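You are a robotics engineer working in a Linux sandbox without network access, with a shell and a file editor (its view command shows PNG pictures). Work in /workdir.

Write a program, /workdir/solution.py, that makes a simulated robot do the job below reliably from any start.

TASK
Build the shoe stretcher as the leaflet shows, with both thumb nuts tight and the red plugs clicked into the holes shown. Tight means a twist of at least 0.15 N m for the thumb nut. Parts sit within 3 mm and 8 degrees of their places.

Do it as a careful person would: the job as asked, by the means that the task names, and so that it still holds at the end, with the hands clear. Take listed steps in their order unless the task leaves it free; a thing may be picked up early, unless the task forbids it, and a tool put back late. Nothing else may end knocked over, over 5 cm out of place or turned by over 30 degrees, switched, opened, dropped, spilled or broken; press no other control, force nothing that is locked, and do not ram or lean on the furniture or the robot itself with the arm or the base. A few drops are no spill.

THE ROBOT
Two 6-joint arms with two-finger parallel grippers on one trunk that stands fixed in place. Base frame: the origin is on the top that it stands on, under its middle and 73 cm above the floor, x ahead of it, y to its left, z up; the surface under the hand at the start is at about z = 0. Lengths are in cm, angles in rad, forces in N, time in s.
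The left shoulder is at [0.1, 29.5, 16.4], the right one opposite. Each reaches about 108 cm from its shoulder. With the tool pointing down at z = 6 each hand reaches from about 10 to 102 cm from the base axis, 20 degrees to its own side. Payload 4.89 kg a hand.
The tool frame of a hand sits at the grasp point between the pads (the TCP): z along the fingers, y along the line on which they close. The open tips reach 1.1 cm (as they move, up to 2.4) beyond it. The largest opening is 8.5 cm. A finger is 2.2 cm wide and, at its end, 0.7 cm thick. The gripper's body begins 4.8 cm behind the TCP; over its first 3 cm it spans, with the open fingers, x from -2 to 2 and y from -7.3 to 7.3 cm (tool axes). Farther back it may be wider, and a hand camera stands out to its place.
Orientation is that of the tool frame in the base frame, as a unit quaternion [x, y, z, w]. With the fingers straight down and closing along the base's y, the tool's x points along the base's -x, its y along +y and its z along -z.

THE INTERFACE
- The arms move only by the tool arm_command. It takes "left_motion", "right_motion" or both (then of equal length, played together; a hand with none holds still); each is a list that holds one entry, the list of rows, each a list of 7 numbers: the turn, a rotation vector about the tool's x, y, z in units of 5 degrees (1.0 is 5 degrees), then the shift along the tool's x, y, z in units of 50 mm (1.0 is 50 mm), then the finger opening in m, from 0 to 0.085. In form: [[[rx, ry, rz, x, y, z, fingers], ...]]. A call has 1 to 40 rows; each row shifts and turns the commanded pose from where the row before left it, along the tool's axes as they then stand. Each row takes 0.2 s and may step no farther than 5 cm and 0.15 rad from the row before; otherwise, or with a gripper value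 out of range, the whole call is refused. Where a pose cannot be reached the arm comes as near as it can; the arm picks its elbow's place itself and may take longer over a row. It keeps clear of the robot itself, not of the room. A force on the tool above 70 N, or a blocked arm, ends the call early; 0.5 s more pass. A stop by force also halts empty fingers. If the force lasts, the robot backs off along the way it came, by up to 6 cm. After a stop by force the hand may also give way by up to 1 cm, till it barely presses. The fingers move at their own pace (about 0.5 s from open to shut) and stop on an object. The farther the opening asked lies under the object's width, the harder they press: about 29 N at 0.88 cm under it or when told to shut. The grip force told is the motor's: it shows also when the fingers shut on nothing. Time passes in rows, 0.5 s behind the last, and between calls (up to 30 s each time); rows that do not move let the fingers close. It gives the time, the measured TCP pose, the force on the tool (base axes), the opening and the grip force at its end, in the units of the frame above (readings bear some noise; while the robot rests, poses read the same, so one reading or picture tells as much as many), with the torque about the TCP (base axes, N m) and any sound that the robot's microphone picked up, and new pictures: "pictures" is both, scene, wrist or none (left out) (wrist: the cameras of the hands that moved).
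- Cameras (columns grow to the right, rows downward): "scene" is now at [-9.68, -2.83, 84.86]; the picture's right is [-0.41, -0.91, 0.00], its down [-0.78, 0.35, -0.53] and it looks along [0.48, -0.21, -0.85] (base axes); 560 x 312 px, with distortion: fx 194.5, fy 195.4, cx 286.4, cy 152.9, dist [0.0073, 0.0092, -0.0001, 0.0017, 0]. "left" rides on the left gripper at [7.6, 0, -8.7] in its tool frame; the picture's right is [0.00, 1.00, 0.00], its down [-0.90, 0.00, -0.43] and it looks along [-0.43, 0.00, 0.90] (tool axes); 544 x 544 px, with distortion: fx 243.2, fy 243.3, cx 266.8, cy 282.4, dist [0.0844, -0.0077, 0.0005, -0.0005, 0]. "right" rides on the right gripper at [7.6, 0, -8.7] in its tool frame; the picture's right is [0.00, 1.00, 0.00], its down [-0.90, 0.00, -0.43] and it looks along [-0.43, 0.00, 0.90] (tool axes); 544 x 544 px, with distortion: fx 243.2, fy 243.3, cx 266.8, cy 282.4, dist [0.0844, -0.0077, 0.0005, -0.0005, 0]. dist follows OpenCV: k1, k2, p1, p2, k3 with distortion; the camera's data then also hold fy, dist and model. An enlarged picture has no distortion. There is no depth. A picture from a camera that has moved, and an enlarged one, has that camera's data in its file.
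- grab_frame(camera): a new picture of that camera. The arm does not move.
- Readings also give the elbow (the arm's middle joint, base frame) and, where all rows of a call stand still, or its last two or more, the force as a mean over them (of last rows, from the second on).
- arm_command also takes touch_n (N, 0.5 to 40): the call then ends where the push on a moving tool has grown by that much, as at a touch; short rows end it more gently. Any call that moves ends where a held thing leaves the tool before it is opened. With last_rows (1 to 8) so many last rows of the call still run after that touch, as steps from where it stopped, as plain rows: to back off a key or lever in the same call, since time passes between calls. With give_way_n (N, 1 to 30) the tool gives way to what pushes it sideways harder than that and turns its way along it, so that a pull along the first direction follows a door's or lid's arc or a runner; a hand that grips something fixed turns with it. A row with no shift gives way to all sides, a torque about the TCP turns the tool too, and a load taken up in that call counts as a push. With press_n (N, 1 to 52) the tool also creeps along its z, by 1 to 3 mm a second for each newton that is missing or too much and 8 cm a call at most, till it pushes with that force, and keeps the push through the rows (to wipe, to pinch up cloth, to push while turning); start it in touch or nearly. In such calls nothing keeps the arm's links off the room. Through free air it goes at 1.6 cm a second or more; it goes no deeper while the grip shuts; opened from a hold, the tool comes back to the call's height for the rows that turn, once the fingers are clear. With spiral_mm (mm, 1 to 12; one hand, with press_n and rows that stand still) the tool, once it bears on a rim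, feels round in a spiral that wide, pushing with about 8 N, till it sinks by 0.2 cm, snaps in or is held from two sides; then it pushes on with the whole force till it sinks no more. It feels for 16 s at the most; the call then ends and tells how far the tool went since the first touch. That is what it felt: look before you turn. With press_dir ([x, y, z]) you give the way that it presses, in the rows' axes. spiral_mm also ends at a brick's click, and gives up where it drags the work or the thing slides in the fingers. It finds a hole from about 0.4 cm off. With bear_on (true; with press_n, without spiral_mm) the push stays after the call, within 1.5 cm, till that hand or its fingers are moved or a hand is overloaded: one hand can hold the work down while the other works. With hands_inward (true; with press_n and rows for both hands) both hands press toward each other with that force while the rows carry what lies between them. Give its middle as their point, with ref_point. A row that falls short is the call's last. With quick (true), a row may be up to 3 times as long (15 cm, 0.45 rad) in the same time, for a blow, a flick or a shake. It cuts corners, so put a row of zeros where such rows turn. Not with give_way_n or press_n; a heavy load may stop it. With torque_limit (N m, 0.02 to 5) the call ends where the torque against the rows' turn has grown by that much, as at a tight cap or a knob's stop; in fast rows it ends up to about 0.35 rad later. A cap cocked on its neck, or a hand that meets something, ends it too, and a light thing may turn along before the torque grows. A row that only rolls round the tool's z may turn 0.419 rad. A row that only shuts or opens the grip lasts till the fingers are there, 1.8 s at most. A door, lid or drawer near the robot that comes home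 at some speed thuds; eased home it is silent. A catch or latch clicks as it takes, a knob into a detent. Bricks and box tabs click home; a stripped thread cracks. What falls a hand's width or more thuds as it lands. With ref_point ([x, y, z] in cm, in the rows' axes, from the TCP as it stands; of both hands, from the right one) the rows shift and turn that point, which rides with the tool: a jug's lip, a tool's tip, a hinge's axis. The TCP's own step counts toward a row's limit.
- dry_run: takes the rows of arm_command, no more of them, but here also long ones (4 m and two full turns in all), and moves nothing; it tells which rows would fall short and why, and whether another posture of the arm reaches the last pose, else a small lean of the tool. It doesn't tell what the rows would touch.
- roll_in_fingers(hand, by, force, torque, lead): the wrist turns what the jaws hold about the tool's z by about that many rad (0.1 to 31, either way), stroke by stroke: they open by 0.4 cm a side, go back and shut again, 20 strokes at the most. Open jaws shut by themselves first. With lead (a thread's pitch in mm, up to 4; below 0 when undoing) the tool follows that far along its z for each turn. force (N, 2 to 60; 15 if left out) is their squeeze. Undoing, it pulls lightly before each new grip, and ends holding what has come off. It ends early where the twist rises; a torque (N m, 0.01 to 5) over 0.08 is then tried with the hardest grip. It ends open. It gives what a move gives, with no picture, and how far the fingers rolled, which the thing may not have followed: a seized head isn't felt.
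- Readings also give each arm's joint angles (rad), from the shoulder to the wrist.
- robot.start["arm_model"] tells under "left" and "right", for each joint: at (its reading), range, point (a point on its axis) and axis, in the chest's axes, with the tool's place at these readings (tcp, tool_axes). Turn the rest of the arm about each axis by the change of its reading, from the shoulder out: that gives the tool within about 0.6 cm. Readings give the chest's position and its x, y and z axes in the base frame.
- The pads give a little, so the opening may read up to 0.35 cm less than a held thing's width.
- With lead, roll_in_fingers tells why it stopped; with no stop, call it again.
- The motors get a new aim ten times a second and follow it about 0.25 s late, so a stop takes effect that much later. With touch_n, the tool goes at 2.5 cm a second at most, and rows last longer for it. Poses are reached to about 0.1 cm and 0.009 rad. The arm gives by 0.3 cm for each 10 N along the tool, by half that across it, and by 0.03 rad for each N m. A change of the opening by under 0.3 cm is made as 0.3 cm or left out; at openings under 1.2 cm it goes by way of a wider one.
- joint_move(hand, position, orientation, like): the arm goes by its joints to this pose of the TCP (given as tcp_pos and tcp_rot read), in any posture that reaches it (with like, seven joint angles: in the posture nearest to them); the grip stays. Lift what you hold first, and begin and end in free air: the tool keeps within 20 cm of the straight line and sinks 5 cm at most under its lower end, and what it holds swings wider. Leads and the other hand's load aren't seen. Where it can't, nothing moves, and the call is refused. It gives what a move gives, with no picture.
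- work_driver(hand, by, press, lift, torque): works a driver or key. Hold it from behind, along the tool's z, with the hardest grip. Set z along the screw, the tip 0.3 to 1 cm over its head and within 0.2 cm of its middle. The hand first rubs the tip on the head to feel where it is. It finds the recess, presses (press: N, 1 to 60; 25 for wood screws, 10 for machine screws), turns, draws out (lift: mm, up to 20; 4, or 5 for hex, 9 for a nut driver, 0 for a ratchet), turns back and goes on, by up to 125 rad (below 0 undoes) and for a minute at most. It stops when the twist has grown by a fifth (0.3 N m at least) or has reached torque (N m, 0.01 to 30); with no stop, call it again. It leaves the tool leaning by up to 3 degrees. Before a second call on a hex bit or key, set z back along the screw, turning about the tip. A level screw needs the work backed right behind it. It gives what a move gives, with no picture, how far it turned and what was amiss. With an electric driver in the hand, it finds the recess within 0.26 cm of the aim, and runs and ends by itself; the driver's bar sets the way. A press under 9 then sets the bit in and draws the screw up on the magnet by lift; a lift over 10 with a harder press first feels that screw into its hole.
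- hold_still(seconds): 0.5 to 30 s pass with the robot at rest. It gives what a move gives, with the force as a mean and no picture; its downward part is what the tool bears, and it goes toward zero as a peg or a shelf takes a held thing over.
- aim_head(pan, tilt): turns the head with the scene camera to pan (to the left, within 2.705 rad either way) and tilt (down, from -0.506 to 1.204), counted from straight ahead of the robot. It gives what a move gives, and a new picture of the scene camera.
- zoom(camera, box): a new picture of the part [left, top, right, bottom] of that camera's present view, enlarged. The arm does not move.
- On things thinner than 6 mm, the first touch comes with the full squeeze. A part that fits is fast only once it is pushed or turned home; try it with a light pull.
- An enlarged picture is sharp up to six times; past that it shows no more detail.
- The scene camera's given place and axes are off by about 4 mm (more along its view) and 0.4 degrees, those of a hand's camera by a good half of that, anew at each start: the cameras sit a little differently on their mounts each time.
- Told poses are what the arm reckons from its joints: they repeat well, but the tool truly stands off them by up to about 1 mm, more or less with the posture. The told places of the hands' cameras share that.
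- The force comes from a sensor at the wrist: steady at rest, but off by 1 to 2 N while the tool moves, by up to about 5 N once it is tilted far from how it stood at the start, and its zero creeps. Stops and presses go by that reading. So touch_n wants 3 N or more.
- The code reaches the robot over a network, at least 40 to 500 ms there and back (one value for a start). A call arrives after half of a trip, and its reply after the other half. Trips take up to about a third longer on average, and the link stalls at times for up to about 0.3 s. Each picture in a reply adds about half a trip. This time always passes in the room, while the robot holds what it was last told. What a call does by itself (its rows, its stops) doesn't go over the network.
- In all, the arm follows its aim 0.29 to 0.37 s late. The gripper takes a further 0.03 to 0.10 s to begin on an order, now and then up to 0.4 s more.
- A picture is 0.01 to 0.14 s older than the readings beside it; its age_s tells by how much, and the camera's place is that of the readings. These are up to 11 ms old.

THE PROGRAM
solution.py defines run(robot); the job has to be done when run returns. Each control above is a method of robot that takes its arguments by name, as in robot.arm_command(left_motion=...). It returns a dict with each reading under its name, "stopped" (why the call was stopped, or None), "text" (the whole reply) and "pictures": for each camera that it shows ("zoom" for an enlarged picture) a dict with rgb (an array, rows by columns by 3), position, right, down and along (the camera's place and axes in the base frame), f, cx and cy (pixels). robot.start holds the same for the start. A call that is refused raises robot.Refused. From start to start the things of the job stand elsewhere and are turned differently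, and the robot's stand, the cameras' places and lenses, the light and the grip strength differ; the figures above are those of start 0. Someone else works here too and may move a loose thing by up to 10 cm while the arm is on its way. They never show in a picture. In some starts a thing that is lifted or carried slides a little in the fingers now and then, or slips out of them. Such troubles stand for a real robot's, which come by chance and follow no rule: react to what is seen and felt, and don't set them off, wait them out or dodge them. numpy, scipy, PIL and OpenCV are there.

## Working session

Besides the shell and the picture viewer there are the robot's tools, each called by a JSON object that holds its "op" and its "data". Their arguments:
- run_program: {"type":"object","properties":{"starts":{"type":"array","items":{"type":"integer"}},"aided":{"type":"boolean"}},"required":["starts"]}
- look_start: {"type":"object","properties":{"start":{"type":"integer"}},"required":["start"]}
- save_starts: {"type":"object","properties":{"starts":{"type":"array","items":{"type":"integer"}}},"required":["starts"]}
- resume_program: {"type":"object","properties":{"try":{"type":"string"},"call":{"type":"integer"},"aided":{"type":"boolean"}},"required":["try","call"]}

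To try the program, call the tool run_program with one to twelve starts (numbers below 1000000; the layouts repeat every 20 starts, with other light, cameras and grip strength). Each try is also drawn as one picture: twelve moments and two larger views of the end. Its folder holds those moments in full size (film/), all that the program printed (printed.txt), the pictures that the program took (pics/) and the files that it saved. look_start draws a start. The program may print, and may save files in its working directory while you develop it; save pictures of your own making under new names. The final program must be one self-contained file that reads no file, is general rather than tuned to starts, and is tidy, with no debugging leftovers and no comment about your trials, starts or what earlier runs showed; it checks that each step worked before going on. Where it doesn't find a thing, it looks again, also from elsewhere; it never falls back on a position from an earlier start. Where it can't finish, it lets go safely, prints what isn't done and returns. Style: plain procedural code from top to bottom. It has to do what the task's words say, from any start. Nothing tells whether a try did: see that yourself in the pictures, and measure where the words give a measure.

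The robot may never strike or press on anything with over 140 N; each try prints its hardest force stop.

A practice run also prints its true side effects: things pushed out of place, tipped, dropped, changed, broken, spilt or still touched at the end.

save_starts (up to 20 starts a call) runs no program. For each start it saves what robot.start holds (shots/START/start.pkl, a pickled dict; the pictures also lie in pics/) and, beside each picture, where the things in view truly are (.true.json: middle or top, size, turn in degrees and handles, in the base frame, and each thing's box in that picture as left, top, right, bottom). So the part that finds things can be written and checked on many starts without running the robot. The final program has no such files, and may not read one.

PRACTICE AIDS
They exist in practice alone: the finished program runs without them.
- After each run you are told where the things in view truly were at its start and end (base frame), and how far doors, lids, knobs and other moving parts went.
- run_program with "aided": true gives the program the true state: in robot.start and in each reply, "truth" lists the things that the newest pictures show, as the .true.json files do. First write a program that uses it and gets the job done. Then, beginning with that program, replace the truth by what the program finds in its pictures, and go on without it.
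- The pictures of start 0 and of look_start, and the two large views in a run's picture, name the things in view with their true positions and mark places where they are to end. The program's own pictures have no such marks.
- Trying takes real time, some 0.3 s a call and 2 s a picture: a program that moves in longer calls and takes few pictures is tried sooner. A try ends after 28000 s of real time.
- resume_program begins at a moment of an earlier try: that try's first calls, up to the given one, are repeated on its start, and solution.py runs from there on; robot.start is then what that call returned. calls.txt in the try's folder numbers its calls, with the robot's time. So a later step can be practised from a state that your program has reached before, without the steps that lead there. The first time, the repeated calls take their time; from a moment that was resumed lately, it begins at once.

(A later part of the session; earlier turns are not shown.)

```bash
cd /workdir && cat dev/debug.py dev/off.py dev/mj.py mk.sh; ls; ls tries* 2>/dev/null | head -30
```

```text
# ================================================================ development hooks
import builtins, pickle, time, os, traceback
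_log=open('log.txt','w')
def log(*a): builtins.print(*a,file=_log,flush=True)
def print(*a): builtins.print(*a); log('PRINT',*a)
np.set_printoptions(precision=2,suppress=True,linewidth=200)
def ps(p): return 'None' if p is None else f"{p[:3,3].round(2)} yaw {np.degrees(yaw_of(p)):.1f} lean {np.degrees(swing(UP,p[:3,2]*np.sign(p[2,2])))[:2].round(1)}{' FLIP' if p[2,2]<0 else ''}"
def ds(p): v=six(p); return f"{v[:3].round(2)} {np.degrees(v[3:]).round(1)}"
DBG=Record(n=0,calls=0,truth={},pics=0,save=True,quiet=0,t0=time.time(),known={})
class Spy:
    def __init__(s,r): s.r=r; s.start=r.start; s.Refused=r.Refused; s.note(r.start)
    def note(s,o):
        if o.get('truth'): DBG.last_truth=o['truth']
    def __getattr__(s,name):
        def f(**k):
            DBG.calls+=1; o=getattr(s.r,name)(**k); s.note(o)
            if name=='zoom': return o
            if name=='dry_run':
                if 'fall short' in o['text']: log(f'   #{DBG.calls} dry',o['text'][:200].replace('\n',' '))
                return o
            hs=[h for h in HANDS if h+'_motion' in k or k.get('hand')==h]
            opt={a:b for a,b in k.items() if 'motion' not in a}
            for h in hs:
                q=frame(o[h+'_tcp_pos'],Rotation.from_quat(o[h+'_tcp_rot']).as_matrix())
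                log(f"   #{DBG.calls} t{o['t']:.0f} {h[0].upper()} {name if name!='arm_command' else len(k[h+'_motion'][0])} {opt or ''} {q[:3,3]} y{np.degrees(yaw_of(q[:3,:3]@DOWN)):.1f} F{o.get(h+'_mean force') or o[h+'_force']} T{o[h+'_wrist_torque']} w{o[h+'_grip_width']} g{o[h+'_grasp_force']}",(o['stopped'] or '')[:200])
            extra=[l for l in o['text'].split('\n') if not any(l.startswith(p) for p in ('t:','left_','right_','chest','head','truth','left joints','right joints','stopped in row'))]
            if extra: log('      >',' | '.join(extra)[:500])
            return o
        return f
_make_view=make_view
def make_view(hand,picture,tool_pose,opening):
    v=_make_view(hand,picture,tool_pose,opening); DBG.pics+=1; v.id=DBG.pics
    v.raw=dict(picture,hand=hand,opening=opening,tool=tool_pose,mount=job.mount[hand],error=job.camera_error[hand].copy(),truth=getattr(DBG,'last_truth',None),
        state={k:getattr(job,k,None) for k in ('poses','seats','cast','board','board_size','leaflet','load')})
    if DBG.save:
        r=dict(v.raw); r['rgb']=None; r['png']=cv2.imencode('.jpg',v.rgb[:,:,::-1],[cv2.IMWRITE_JPEG_QUALITY,97,cv2.IMWRITE_JPEG_SAMPLING_FACTOR,cv2.IMWRITE_JPEG_SAMPLING_FACTOR_444])[1]; pickle.dump(r,open(f'v{v.id:03d}.pkl','wb'))
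    return v
def overlay(v,m,pose,blockers=(),text=''):
    im=v.rgb[:,:,::-1].copy()
    for u in project(v,apply(pose,m.point[visible_edges(v,m,pose,blockers)])): cv2.circle(im,(int(round(u[0])),int(round(u[1]))),1,(0,255,0),-1)
    cv2.putText(im,text,(4,16),0,0.5,(0,255,255)); return im
TRUTH={'stretcher spindle':('spindle',[-4.5,0,2.95]),'left wooden toe half':('left half',[5.7,.35,2.1]),'right wooden toe half':('right half',[5.7,-.35,2.1]),'wooden heel block':('heel',[-.2,0,2.05]),'brass hinge plate':('plate',[0,0,.15]),'thumb nut':('nut',[0,0,.7]),'red bunion plug':('plug',[0,0,.2])}
def truth_of(v,kind,p):
    c=[(np.array(t['centre'])-apply(p,TRUTH[t['name']][1]),t) for t in v.raw['truth'] or [] if TRUTH.get(t['name'],[0])[0]==kind]
    if not c: return ''
    d,t=min(c,key=lambda a:norm(a[0])); return f" | true-fit {d.round(2)} yaw {t['yaw']} tilt {t['tilt']}"
_fit=fit
def fit(model,pose,views,spread,blockers=(),*a,**k):
    p,q=_fit(model,pose,views,spread,blockers,*a,**k)
    if DBG.quiet: return p,q
    name=([n for n,m in MODELS.items() if m is model]+['spindle'])[0]; DBG.n+=1
    log(f'  fit{DBG.n:03d} v{[v.id for v in views]} {name} q {q:.2f} {ps(p)} | moved {ds(inv(pose)@p)}'+truth_of(views[-1],name,p))
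    if DBG.save: cv2.imwrite(f'f{DBG.n:03d}.jpg',np.hstack([overlay(v,model,p,blockers,f'{DBG.n} {name} {q:.2f}') for v in views[:2]]),[cv2.IMWRITE_JPEG_QUALITY,85])
    return p,q
_search=search
def search(view,name,*a):
    DBG.quiet=1; r=_search(view,name,*a); DBG.quiet=0
    log(f'  search v{view.id} {name}:',' ; '.join(f'{s:.2f} {ps(p)}' for s,p in r[:3]),truth_of(view,name.rstrip(' 123'),r[0][1]) if r else '')
    return r
def _traced(f):
    def g(*a,**k):
        log(f'== {f.__name__}',*[x for x in a if isinstance(x,(str,int))],f'[{time.time()-DBG.t0:.0f}s]'); r=f(*a,**k)
        if r is not None and not isinstance(r,Record): log(f'   <- {f.__name__}',ps(r) if getattr(r,'shape',0)==(4,4) else str(r).replace('\n','')[:150] if f.__name__!='calibrate' else f'{ds(job.camera_error[a[0]])} {ps(r[0])} misfit {r[1]:.2f}')
        return r
    g.__name__=f.__name__; return g
for _n in 'survey read_leaflet tune_camera calibrate lay_spindle spindle_place fit_half fit_plate fit_nut fit_heel fit_plug take put_on find inspect check_seat press_down hold_knob screw_tight set_down clear_hands'.split():
    if _n in globals(): globals()[_n]=_traced(globals()[_n])
_run=run
def run(robot):
    try: _run(Spy(robot))
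    except Exception: log(traceback.format_exc()); raise
    finally: log('END',f'[{time.time()-DBG.t0:.0f}s]',DBG.calls,'calls')
# offline helpers: exec src, load saved views
import glob,pickle,os,sys,time
for _f in sorted(glob.glob('/workdir/src/*.py')): exec(compile(open(_f).read(),_f,'exec'))
np.set_printoptions(precision=2,suppress=True,linewidth=200)
job.camera_error={h:np.eye(4) for h in HANDS}
TRUTH={'stretcher spindle':('spindle',[-4.5,0,2.95]),'left wooden toe half':('left half',[5.7,.35,2.1]),'right wooden toe half':('right half',[5.7,-.35,2.1]),'wooden heel block':('heel',[-.2,0,2.05]),'brass hinge plate':('plate',[0,0,.15]),'thumb nut':('nut',[0,0,.7]),'red bunion plug':('plug',[0,0,.2])}
def true_poses(truth):
    out=[]
    for t in truth:
        if t['name'] in TRUTH:
            n,o=TRUTH[t['name']]; out.append((n,flat(t['centre'],np.radians(t['yaw']))@frame(-np.array(o)),t))
    return out
def ps(p): return f"{p[:3,3].round(2)} yaw {np.degrees(yaw_of(p)):.1f} lean {np.degrees(swing(UP,p[:3,2]))[:2].round(1)}"
def ds(p): v=six(p); return f"{v[:3].round(2)} {np.degrees(v[3:]).round(1)}"
def load(f):
    d=pickle.load(open(f,'rb'))
    if d.get('rgb') is None: d['rgb']=cv2.imdecode(d['png'],1)[:,:,::-1].copy()
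    if 'error' in d: job.camera_error[d['hand']]=d['error']
    v=make_view(d['hand'],d,d['tool'],d['opening']); v.truth=d.get('truth'); v.raw=d; return v
def overlay(v,m,pose,blockers=(),im=None,col=(0,255,0),r=1):
    im=v.rgb[:,:,::-1].copy() if im is None else im
    for u in project(v,apply(pose,m.point[visible_edges(v,m,pose,blockers)])): cv2.circle(im,(int(round(u[0])),int(round(u[1]))),r,col,-1)
    return im
def montage(ims,n,size=None,out='/workdir/tmp/a.png'):
    if size: ims=[cv2.resize(i,(size,size*i.shape[0]//i.shape[1]),interpolation=cv2.INTER_AREA) for i in ims]
    ims=list(ims)+[ims[0]*0]*(-len(ims)%n)
    cv2.imwrite(out,np.vstack([np.hstack(ims[i:i+n]) for i in range(0,len(ims),n)]))
SURVEYS=sorted(glob.glob('/workdir/runs/007_*')+glob.glob('/workdir/runs/008_*'),key=lambda s:int(s.split('start')[1]))
import sys,cv2,numpy as np,pickle,os
run=sys.argv[1]; n=int(sys.argv[2]); size=int(sys.argv[3]); ims=[]
for a in sys.argv[4:]:
    r=run
    if ':' in a: r,a=a.split(':')
    if a[0]=='v': im=cv2.imdecode(pickle.load(open(f'runs/{r}/v{int(a[1:]):03d}.pkl','rb'))['png'],1)
    else: im=cv2.imread(f'runs/{r}/f{int(a):03d}.jpg')
    for k in range(im.shape[1]//im.shape[0]): ims.append(cv2.resize(im[:,k*544:k*544+544],(size,size),interpolation=cv2.INTER_AREA))
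ims+=[ims[0]*0]*(-len(ims)%n)
cv2.imwrite('tmp/a.png',np.vstack([np.hstack(ims[i:i+n]) for i in range(0,len(ims),n)]))
#!/bin/bash
# usage: mk.sh [extra files]  -> solution.py
cd /workdir; cat src/*.py "$@" > solution.py; python -m py_compile solution.py && wc -l solution.py
__pycache__
dev
mk.sh
pics
runs
shots
solution.py
src
start0
tmp
```

```bash
cd /workdir && ls runs | tail -12
```

```text
011_start28
011_start48
011_start68
011_start8
011_start88
012_start28
012_start68
012_start8
013_start0
013_start17
013_start6
013_start68
```

```bash
cd /workdir && d=$(ls -d runs/013*start68) && grep -n "==" $d/log.txt | head -100
```

```text
3:== survey [4s]
55:== read_leaflet [58s]
59:== tune_camera right [65s]
60:== inspect right spindle [65s]
75:== calibrate right [91s]
77:== tune_camera left [91s]
78:== inspect left spindle [91s]
94:== calibrate left [121s]
96:== lay_spindle [121s]
97:== spindle_place [121s]
99:== take right spindle [122s]
100:== inspect right spindle [122s]
115:== set_down right [155s]
120:== inspect right spindle [162s]
123:== fit_half left half 1 [167s]
124:== take left left half [167s]
125:== inspect left left half [167s]
140:== put_on left spindle [191s]
191:== clear_hands [383s]
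193:== set_down left [386s]
200:== fit_half left half 1 [410s]
201:== take left left half [410s]
202:== inspect left left half [410s]
216:== put_on left spindle [437s]
220:== clear_hands [447s]
222:== set_down left [449s]
229:== inspect right spindle [470s]
233:== find spindle [477s]
241:== fit_half left half 1 [493s]
242:== take left left half [493s]
243:== inspect left left half [493s]
258:== put_on left spindle [524s]
270:== press_down left [566s]
277:== check_seat left left half [587s]
280:== fit_half right half -1 [589s]
281:== take right right half [589s]
282:== inspect right right half [589s]
296:== put_on right spindle [620s]
309:== press_down right [662s]
316:== check_seat right right half [688s]
319:== fit_plate [689s]
320:== take left plate [689s]
321:== inspect left plate [689s]
335:== put_on left spindle [719s]
349:== check_seat left plate [760s]
352:== fit_nut nut 1 1 [762s]
353:== take left nut 1 [762s]
354:== inspect left nut 1 [762s]
367:== put_on left spindle [784s]
379:== screw_tight nut 1 [806s]
380:== hold_knob [806s]
381:== inspect left spindle [806s]
408:== check_seat right nut 1 [1419s]
411:== fit_nut nut 2 -1 [1420s]
412:== take left nut 2 [1420s]
413:== inspect left nut 2 [1420s]
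427:== put_on left spindle [1436s]
440:== screw_tight nut 2 [1453s]
441:== hold_knob [1453s]
442:== inspect left spindle [1453s]
472:== check_seat right nut 2 [2042s]
475:== fit_heel [2043s]
476:== take right heel [2043s]
477:== inspect right heel [2043s]
491:== clear_hands [2060s]
496:== fit_heel [2063s]
497:== take right heel [2063s]
498:== inspect right heel [2063s]
501:== find heel [2066s]
517:== put_on right spindle [2088s]
530:== check_seat right heel [2118s]
533:== fit_plug plug 1 1 0 [2119s]
534:== take right plug 1 [2119s]
535:== inspect right plug 1 [2119s]
548:== put_on right left half [2136s]
565:== check_seat right plug 1 [2175s]
568:== fit_plug plug 2 -1 1 [2176s]
569:== take right plug 2 [2176s]
570:== inspect right plug 2 [2176s]
584:== put_on right right half [2197s]
602:== check_seat right plug 2 [2238s]
605:== fit_plug plug 3 1 2 [2239s]
606:== take right plug 3 [2239s]
607:== inspect right plug 3 [2239s]
621:== put_on right left half [2257s]
638:== check_seat right plug 3 [2296s]
```

```bash
cd /workdir && d=$(ls -d runs/013*start68) && sed -n 96,200p $d/log.txt | cut -c1-260
```

```text
== lay_spindle [121s]
== spindle_place [121s]
   <- spindle_place [30.2  -2.65  1.  ] yaw -90.0 lean [0. 0.]
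== take right spindle [122s]
== inspect right spindle [122s]
   #70 t116 L 24  [37.76 52.06 27.82] y0.3 F[0.13, 0.49, 0.36] T[0.05, 0.02, -0.02] w8.53 g0.1 
   #72 t121 R 19  [34.26  4.87 16.15] y44.8 F[-0.02, 0.44, 0.12] T[0.05, -0.03, 0.0] w8.53 g0.1 
  fit015 v[34] spindle q 0.79 [29.   -5.06  1.05] yaw -90.1 lean [-0.2  0.5] | moved [0.07 0.01 0.04] [-0.2 -0.1  0.2] | true-fit [-0.02  0.05  0.01] yaw -90.0 tilt 0
   #75 t128 R 22  [29.06 -0.52 12.34] y-89.8 F[0.23, 0.43, 0.17] T[-0.03, 0.07, -0.01] w2.52 g0.2 
   #76 t132 R 13 {'touch_n': 8} [29.05 -0.58  7.12] y-90.3 F[0.2, 0.14, 0.13] T[-0.05, 0.05, 0.0] w2.52 g0.1 
  fit016 v[34, 35] spindle q 0.77 [29.01 -5.06  1.04] yaw -90.1 lean [-0.1  0.2] | moved [ 0.01 -0.01 -0.  ] [-0.2 -0.1 -0.1] | true-fit [-0.03  0.06  0.02] yaw -90.0 tilt 0
  fit017 v[35] spindle q 0.76 [29.02 -5.08  1.02] yaw -90.2 lean [-0.1 -0.2] | moved [ 0.02  0.01 -0.01] [ 0.4  0.  -0. ] | true-fit [-0.02  0.08  0.03] yaw -90.0 tilt 0
   #78 t134 R 3  [29.04 -0.56  7.  ] y-90.3 F[0.04, 0.01, 0.28] T[-0.02, -0.01, 0.0] w2.52 g0.0 
   #79 t136 R 8 {'touch_n': 6} [29.05 -0.56  4.09] y-90.3 F[-0.09, 0.29, 0.55] T[-0.03, -0.01, 0.01] w2.52 g0.1 
   #80 t138 R 1  [29.03 -0.57  4.09] y-90.2 F[-0.85, -0.27, 1.08] T[0.07, -0.09, 0.04] w0.73 g38.9 
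   #81 t140 R 6  [29.04 -0.49  5.57] y-90.3 F[-0.22, 0.03, -2.88] T[-0.07, -0.05, -0.02] w0.73 g38.3 
   #82 t142 R 6  [28.98 -0.55 12.26] y-90.3 F[-0.44, -0.24, -3.03] T[-0.06, 0.02, -0.01] w0.73 g39.0 
  fit018 v[36] spindle q 0.65 [28.99 -5.08  9.28] yaw -90.4 lean [-0.4  0. ] | moved [0.03 0.03 0.07] [-0.1 -0.3 -0.3] | true-fit [-0.02  0.06 -0.09] yaw -90.0 tilt 0
   #84 t145 R 6  [30.2   1.84 12.27] y-90.3 F[-0.39, -0.02, -2.75] T[-0.04, -0.07, -0.01] w0.73 g38.6 
== set_down right [155s]
   #85 t147 R 5  [30.16  1.91  5.51] y-89.8 F[0.14, 0.16, -2.81] T[-0.04, -0.03, 0.01] w0.73 g39.1 
   #86 t150 R 10 {'touch_n': 4} [30.12  1.85  4.11] y-89.8 F[0.1, 0.1, -2.2] T[-0.08, 0.01, 0.01] w0.73 g39.5 stopped in row 9 (right hand): the force on the tool changed by as much as was asked; the commanded pose now lies on the row's line, as far along as t
   #87 t151 R 1  [30.13  1.86  4.11] y-89.8 F[-0.16, 0.34, -0.39] T[-0.07, -0.01, 0.0] w1.95 g0.1 
   #88 t153 R 8  [30.12  1.89 12.2 ] y-89.8 F[-0.29, -0.16, -0.44] T[0.06, -0.04, -0.02] w1.95 g0.1 
== inspect right spindle [162s]
   #90 t159 R 22  [35.37  7.36 16.35] y45.7 F[-0.42, -0.25, -0.14] T[0.08, -0.08, -0.01] w1.95 g0.0 
  fit019 v[37] spindle q 0.78 [30.14 -2.63  1.07] yaw -89.9 lean [-0.1  0.4] | moved [-0.04 -0.03 -0.04] [-0.4  0.   0.1] | true-fit [-0.05  0.12 -0.01] yaw -90.0 tilt 0
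== fit_half left half 1 [167s]
== take left left half [167s]
== inspect left left half [167s]
   #92 t164 R 20  [ 38.03 -52.04  27.99] y0.1 F[-0.04, -0.21, 0.18] T[-0.05, 0.0, 0.0] w1.95 g0.0 
   #94 t168 L 12  [37.23 25.15 15.22] y-6.2 F[-0.22, -0.28, -0.23] T[-0.05, -0.01, 0.0] w8.53 g0.0 
  fit020 v[38] left half q 0.73 [29.07 31.72  1.05] yaw -86.2 lean [0.3 0.2] | moved [-0.02  0.03  0.17] [-0.6 -0.   0.3] | true-fit [-0.   -0.14 -0.02] yaw -86.0 tilt 0
   #97 t173 L 15  [29.73 26.83 12.38] y-86.1 F[0.46, -0.28, 0.14] T[0.1, 0.08, 0.0] w5.72 g0.1 
   #98 t177 L 12 {'touch_n': 8} [29.73 26.83  7.62] y-86.1 F[-0.43, 0.38, 0.02] T[-0.05, -0.04, 0.02] w5.72 g0.0 
  fit021 v[38, 39] left half q 0.73 [29.04 31.72  1.19] yaw -86.2 lean [0.6 0.6] | moved [-0.01 -0.03  0.17] [-0.5  0.7  0. ] | true-fit [ 0.01 -0.13 -0.12] yaw -86.0 tilt 0
  fit022 v[39] left half q 0.78 [29.04 31.65  1.09] yaw -86.2 lean [0.3 0.4] | moved [ 0.06 -0.   -0.1 ] [ 0.2 -0.4 -0. ] | true-fit [ 0.01 -0.08 -0.06] yaw -86.0 tilt 0
   #100 t179 L 3  [29.73 26.84  7.62] y-86.6 F[-0.7, 0.05, -0.02] T[0.01, -0.11, 0.02] w5.72 g0.1 
   #101 t180 L 3  [29.73 26.83  7.62] y-86.1 F[-0.2, 0.18, 0.56] T[-0.04, -0.05, 0.0] w5.72 g0.1 
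   #102 t183 L 8 {'touch_n': 6} [29.75 26.83  4.62] y-86.1 F[-0.57, -0.04, 0.28] T[-0.01, -0.06, -0.01] w5.72 g0.0 
   #103 t184 L 1  [29.75 26.83  4.64] y-86.1 F[-0.71, 0.17, 1.48] T[-0.08, -0.01, -0.03] w3.87 g38.9 
   #104 t186 L 6  [29.76 26.82  6.11] y-86.1 F[-0.46, -0.04, -1.41] T[0.01, -0.12, -0.02] w3.87 g38.7 
   #105 t189 L 6  [29.81 26.81 12.28] y-86.1 F[-0.58, 0.35, -1.05] T[-0.07, -0.05, -0.01] w3.87 g38.9 
  fit023 v[40] left half q 0.81 [29.17 31.65  8.71] yaw -86.8 lean [0.2 0.5] | moved [ 0.03  0.05 -0.08] [-0.1  0.1 -0.7] | true-fit [ 0.04 -0.07 -0.08] yaw -87.0 tilt 0
== put_on left spindle [191s]
   #109 t195 L 19  [26.92 -8.69 12.25] y-89.0 F[-0.4, 0.05, -0.81] T[-0.05, -0.08, 0.0] w3.85 g38.0 
  fit024 v[41] spindle q 0.85 [30.2  -2.54  1.05] yaw -90.0 lean [ 0.2 -0.1] | moved [-0.07  0.04 -0.01] [ 0.1  0.2 -0.1] | true-fit [-0.09  0.06 -0.01] yaw -90.0 tilt 0
  fit025 v[41] spindle q 0.85 [30.2  -2.54  1.05] yaw -90.0 lean [ 0.2 -0.1] | moved [-0.  0.  0.] [0. 0. 0.] | true-fit [-0.09  0.06 -0.02] yaw -90.0 tilt 0
   #111 t198 L 7  [32.66 -7.39 11.78] y-89.0 F[-0.56, 0.29, -0.35] T[-0.02, -0.07, 0.0] w3.85 g38.8 
  fit026 v[42] left half q 0.81 [32.3  -2.77  8.04] yaw -90.0 lean [0.8 1.4] | moved [ 0.26 -0.03 -0.17] [-1.7  0.4 -0.3] | true-fit [ 0.   -0.2  -0.05] yaw -90.0 tilt 1
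   #113 t200 L 3  [32.51 -7.16 11.07] y-89.4 F[0.02, 0.04, -0.71] T[0.02, -0.03, 0.0] w3.85 g39.0 
  fit027 v[43] left half q 0.84 [32.31 -2.66  7.17] yaw -90.5 lean [-0.3 -0.3] | moved [ 0.07  0.04 -0.1 ] [ 0.3 -0.4 -0.1] | true-fit [ 0.   -0.05 -0.  ] yaw -90.0 tilt 1
   #115 t202 L 7  [32.54 -7.07 11.02] y-89.4 F[-0.46, 0.42, -1.08] T[-0.06, -0.08, -0.02] w3.85 g38.5 
   #116 t205 L 7  [32.51 -7.04 11.01] y-89.2 F[-0.07, -0.12, -1.07] T[0.1, -0.06, 0.02] w3.85 g38.3 
   #117 t211 L 40 {'touch_n': 6} [32.45 -7.05  7.32] y-89.2 F[0.2, 0.1, 1.0] T[0.02, 0.04, 0.01] w3.85 g38.7 stopped in row 28 (left hand): the force on the tool changed by as much as was asked; the commanded pose now lies on the row's line, as far along as th
   #118 t215 L 12  [32.39 -7.03 11.22] y-89.2 F[-0.61, 0.59, -1.24] T[-0.09, -0.06, -0.02] w3.85 g39.0 
   #119 t216 L 3  [32.47 -7.15 11.05] y-88.7 F[-0.45, 0.41, -0.85] T[-0.09, -0.03, 0.0] w3.85 g39.1 
   #120 t218 L 3  [32.58 -7.04 11.16] y-89.1 F[-0.4, 0.08, -0.69] T[-0.02, -0.05, -0.01] w3.85 g38.5 
  fit028 v[44] left half q 0.83 [32.35 -2.48  7.27] yaw -90.2 lean [ 0.2 -0.3] | moved [-0.02 -0.01 -0.02] [-0.  0.  0.] | true-fit [ 0.03 -0.11 -0.06] yaw -90.0 tilt 0
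   #122 t221 L 7  [32.55 -7.13 11.14] y-89.2 F[-0.02, -0.12, -0.56] T[0.07, 0.01, 0.0] w3.85 g38.8 
   #123 t223 L 7  [32.52 -7.13 11.12] y-89.2 F[-0.41, 0.42, -0.77] T[0.03, -0.03, -0.01] w3.85 g38.9 
   #124 t227 L 40 {'touch_n': 6} [32.63 -7.16  8.98] y-89.2 F[-0.8, 0.5, -0.9] T[-0.03, -0.09, 0.0] w3.8 g38.0 stopped in row 18 (left hand): the force on the tool changed by as much as was asked; the commanded pose now lies on the row's line, as far along as 
   #125 t230 L 8  [32.62 -7.06 11.27] y-89.2 F[-0.38, 0.09, -1.24] T[-0.03, -0.04, -0.02] w3.8 g39.0 
   #126 t231 L 3  [32.5  -7.14 11.13] y-88.7 F[-0.36, -0.19, -1.4] T[0.03, -0.05, -0.02] w3.8 g38.8 
  fit029 v[45] left half q 0.34 [32.21 -2.48  7.45] yaw -89.3 lean [ 2.4 -0.2] | moved [-0.1  -0.02  0.21] [0.1 2.3 0.5] | true-fit [-0.02 -0.14 -0.21] yaw -89.0 tilt 8
   #128 t234 L 3  [32.55 -7.03 11.12] y-89.4 F[-0.25, -0.18, -1.51] T[0.01, -0.06, 0.01] w3.8 g38.7 
   #129 t236 L 7  [32.55 -6.99 11.09] y-89.4 F[-0.21, -0.17, -1.15] T[0.0, -0.06, 0.01] w3.8 g38.6 
   #130 t238 L 7  [32.59 -6.9  11.13] y-89.5 F[-0.27, -0.11, -0.93] T[0.02, -0.03, -0.01] w3.8 g38.5 
   #131 t241 L 7  [32.54 -6.89 11.1 ] y-89.5 F[-0.19, 0.41, -0.57] T[-0.07, -0.02, -0.02] w3.8 g38.8 
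   #132 t243 L 40 {'touch_n': 6} [32.55 -6.84 10.14] y-89.5 F[-0.6, 0.1, -1.2] T[0.0, -0.1, 0.0] w3.8 g38.4 stopped in row 9 (left hand): the force on the tool changed by as much as was asked; the commanded pose now lies on the row's line, as far along as the 
   #133 t245 L 5  [32.57 -6.88 11.28] y-89.5 F[-0.09, -0.35, -0.85] T[0.13, -0.01, -0.01] w3.8 g38.6 
   #134 t247 L 3  [32.56 -7.05 11.09] y-89.5 F[-0.22, 0.01, -0.51] T[0.03, -0.01, 0.01] w3.8 g38.7 
  fit030 v[46] left half q 0.35 [32.28 -2.43  7.58] yaw -89.6 lean [5.4 0.2] | moved [-0.1  -0.05  0.34] [-0.3  5.1  0.5] | true-fit [ 0.03 -0.1  -0.14] yaw -90.0 tilt 10
   #136 t249 L 3  [32.48 -6.75 11.2 ] y-89.5 F[-0.26, -0.17, -0.95] T[0.03, -0.02, -0.01] w3.8 g38.9 
   #137 t251 L 7  [32.54 -6.87 11.15] y-89.7 F[-0.19, 0.29, -0.87] T[0.01, -0.05, 0.0] w3.8 g38.6 
   #138 t254 L 7  [32.52 -6.96 11.16] y-89.6 F[-0.66, 0.04, -1.0] T[0.05, -0.14, 0.0] w3.8 g38.3 
   #139 t256 L 7  [32.57 -7.01 11.19] y-89.7 F[-0.4, 0.02, -0.65] T[0.02, -0.03, 0.01] w3.8 g38.6 
   #140 t260 L 40 {'touch_n': 6} [32.61 -6.97  8.98] y-89.6 F[0.0, -0.3, -1.2] T[0.05, -0.03, 0.01] w3.8 g38.0 stopped in row 17 (left hand): the force on the tool changed by as much as was asked; the commanded pose now lies on the row's line, as far along as 
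   #141 t263 L 8  [32.62 -6.98 11.24] y-89.5 F[-0.1, -0.16, -1.15] T[0.07, -0.05, -0.01] w3.8 g38.9 
   #142 t264 L 3  [32.52 -6.89 11.17] y-90.1 F[-0.05, 0.33, -1.0] T[-0.07, -0.05, -0.01] w3.8 g38.9 
  fit031 v[47] left half q 0.39 [32.3  -2.52  7.53] yaw -89.9 lean [4.6 0.3] | moved [-0.08 -0.01  0.27] [-0.5  4.3  0.3] | true-fit [-0.07 -0.03 -0.07] yaw -90.0 tilt 8
   #144 t266 L 3  [32.47 -6.58 11.25] y-90.2 F[-0.6, -0.31, -1.29] T[0.12, -0.1, 0.02] w3.8 g39.1 
   #145 t269 L 7  [32.55 -6.64 11.21] y-90.3 F[-0.02, 0.54, -0.62] T[-0.07, -0.02, 0.0] w3.8 g38.9 
   #146 t271 L 7  [32.62 -6.58 11.27] y-90.3 F[0.2, 0.65, -1.11] T[-0.07, -0.03, -0.01] w3.8 g39.1 
   #147 t274 L 7  [32.64 -6.63 11.24] y-90.4 F[-0.17, 0.59, -1.09] T[-0.04, -0.08, -0.01] w3.8 g38.8 
   #148 t278 L 40 {'touch_n': 6} [32.62 -6.64  8.93] y-90.3 F[0.3, -0.8, -1.4] T[-0.1, -0.04, -0.01] w3.8 g39.0 stopped in row 20 (left hand): the force on the tool changed by as much as was asked; the commanded pose now lies on the row's line, as far along as
   #149 t281 L 8  [32.61 -6.65 11.37] y-90.2 F[-0.07, 0.46, -3.27] T[-0.11, -0.09, -0.04] w3.8 g39.1 
   #150 t282 L 3  [32.51 -6.63 11.21] y-90.2 F[-0.4, 0.17, -0.88] T[0.01, -0.11, 0.0] w3.8 g38.6 
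  fit032 v[48] left half q 0.84 [32.32 -2.45  7.57] yaw -90.3 lean [3.3 0.7] | moved [-0.09  0.01  0.3 ] [-0.9  2.9 -0.5] | true-fit [-0.06 -0.04 -0.03] yaw -90.0 tilt 3
   #152 t284 L 3  [32.39 -6.48 11.18] y-89.9 F[-0.28, -0.07, -0.84] T[0.05, -0.08, 0.0] w3.8 g38.6 
   #153 t287 L 7  [32.41 -6.49 11.08] y-90.4 F[0.28, -0.07, -0.64] T[0.05, -0.02, 0.0] w3.8 g38.2 
   #154 t289 L 7  [32.3  -6.53 11.07] y-90.3 F[0.01, 0.04, -0.61] T[0.09, -0.04, -0.01] w3.8 g38.5 
   #155 t293 L 40 {'touch_n': 6} [32.33 -6.56  9.44] y-90.3 F[0.2, -0.1, 1.4] T[-0.05, -0.06, 0.0] w3.8 g38.5 stopped in row 15 (left hand): the force on the tool changed by as much as was asked; the commanded pose now lies on the row's line, as far along as t
   #156 t295 L 7  [32.26 -6.44 11.27] y-90.3 F[0.17, 0.05, -1.1] T[0.03, -0.02, -0.03] w3.8 g38.5 
PRINT fit_half: the left half does not go on
== clear_hands [383s]
   #157 t297 L 4  [32.26 -6.46 12.31] y-90.3 F[-0.19, 0.15, -1.09] T[0.06, -0.05, -0.01] w3.8 g38.6 
== set_down left [386s]
   #158 t302 L 20  [29.43 27.71  6.52] y-86.1 F[0.12, 1.18, 0.53] T[0.0, -0.01, -0.01] w3.8 g38.7 
   #159 t305 L 10 {'touch_n': 4} [29.47 27.75  5.63] y-86.1 F[-0.6, 1.06, 1.18] T[-0.05, -0.08, 0.01] w3.8 g38.9 
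   #160 t306 L 1  [29.48 27.74  5.63] y-86.1 F[-0.54, 0.23, 0.56] T[0.06, -0.11, 0.03] w5.12 g0.0 
   #161 t308 L 7  [29.44 27.72 12.31] y-86.1 F[-0.52, 0.07, 0.07] T[0.03, -0.12, 0.0] w5.12 g0.0 
   #162 t310 R 1  [ 38.03 -52.03  27.99] y0.2 F[0.0, 0.72, 0.19] T[-0.11, 0.0, -0.01] w2.76 g0.1 
   #163 t311 R 3  [ 38.02 -52.01  28.1 ] y0.1 F[-0.06, 0.69, -0.09] T[-0.09, 0.01, 0.0] w2.76 g0.1 
== fit_half left half 1 [410s]
```

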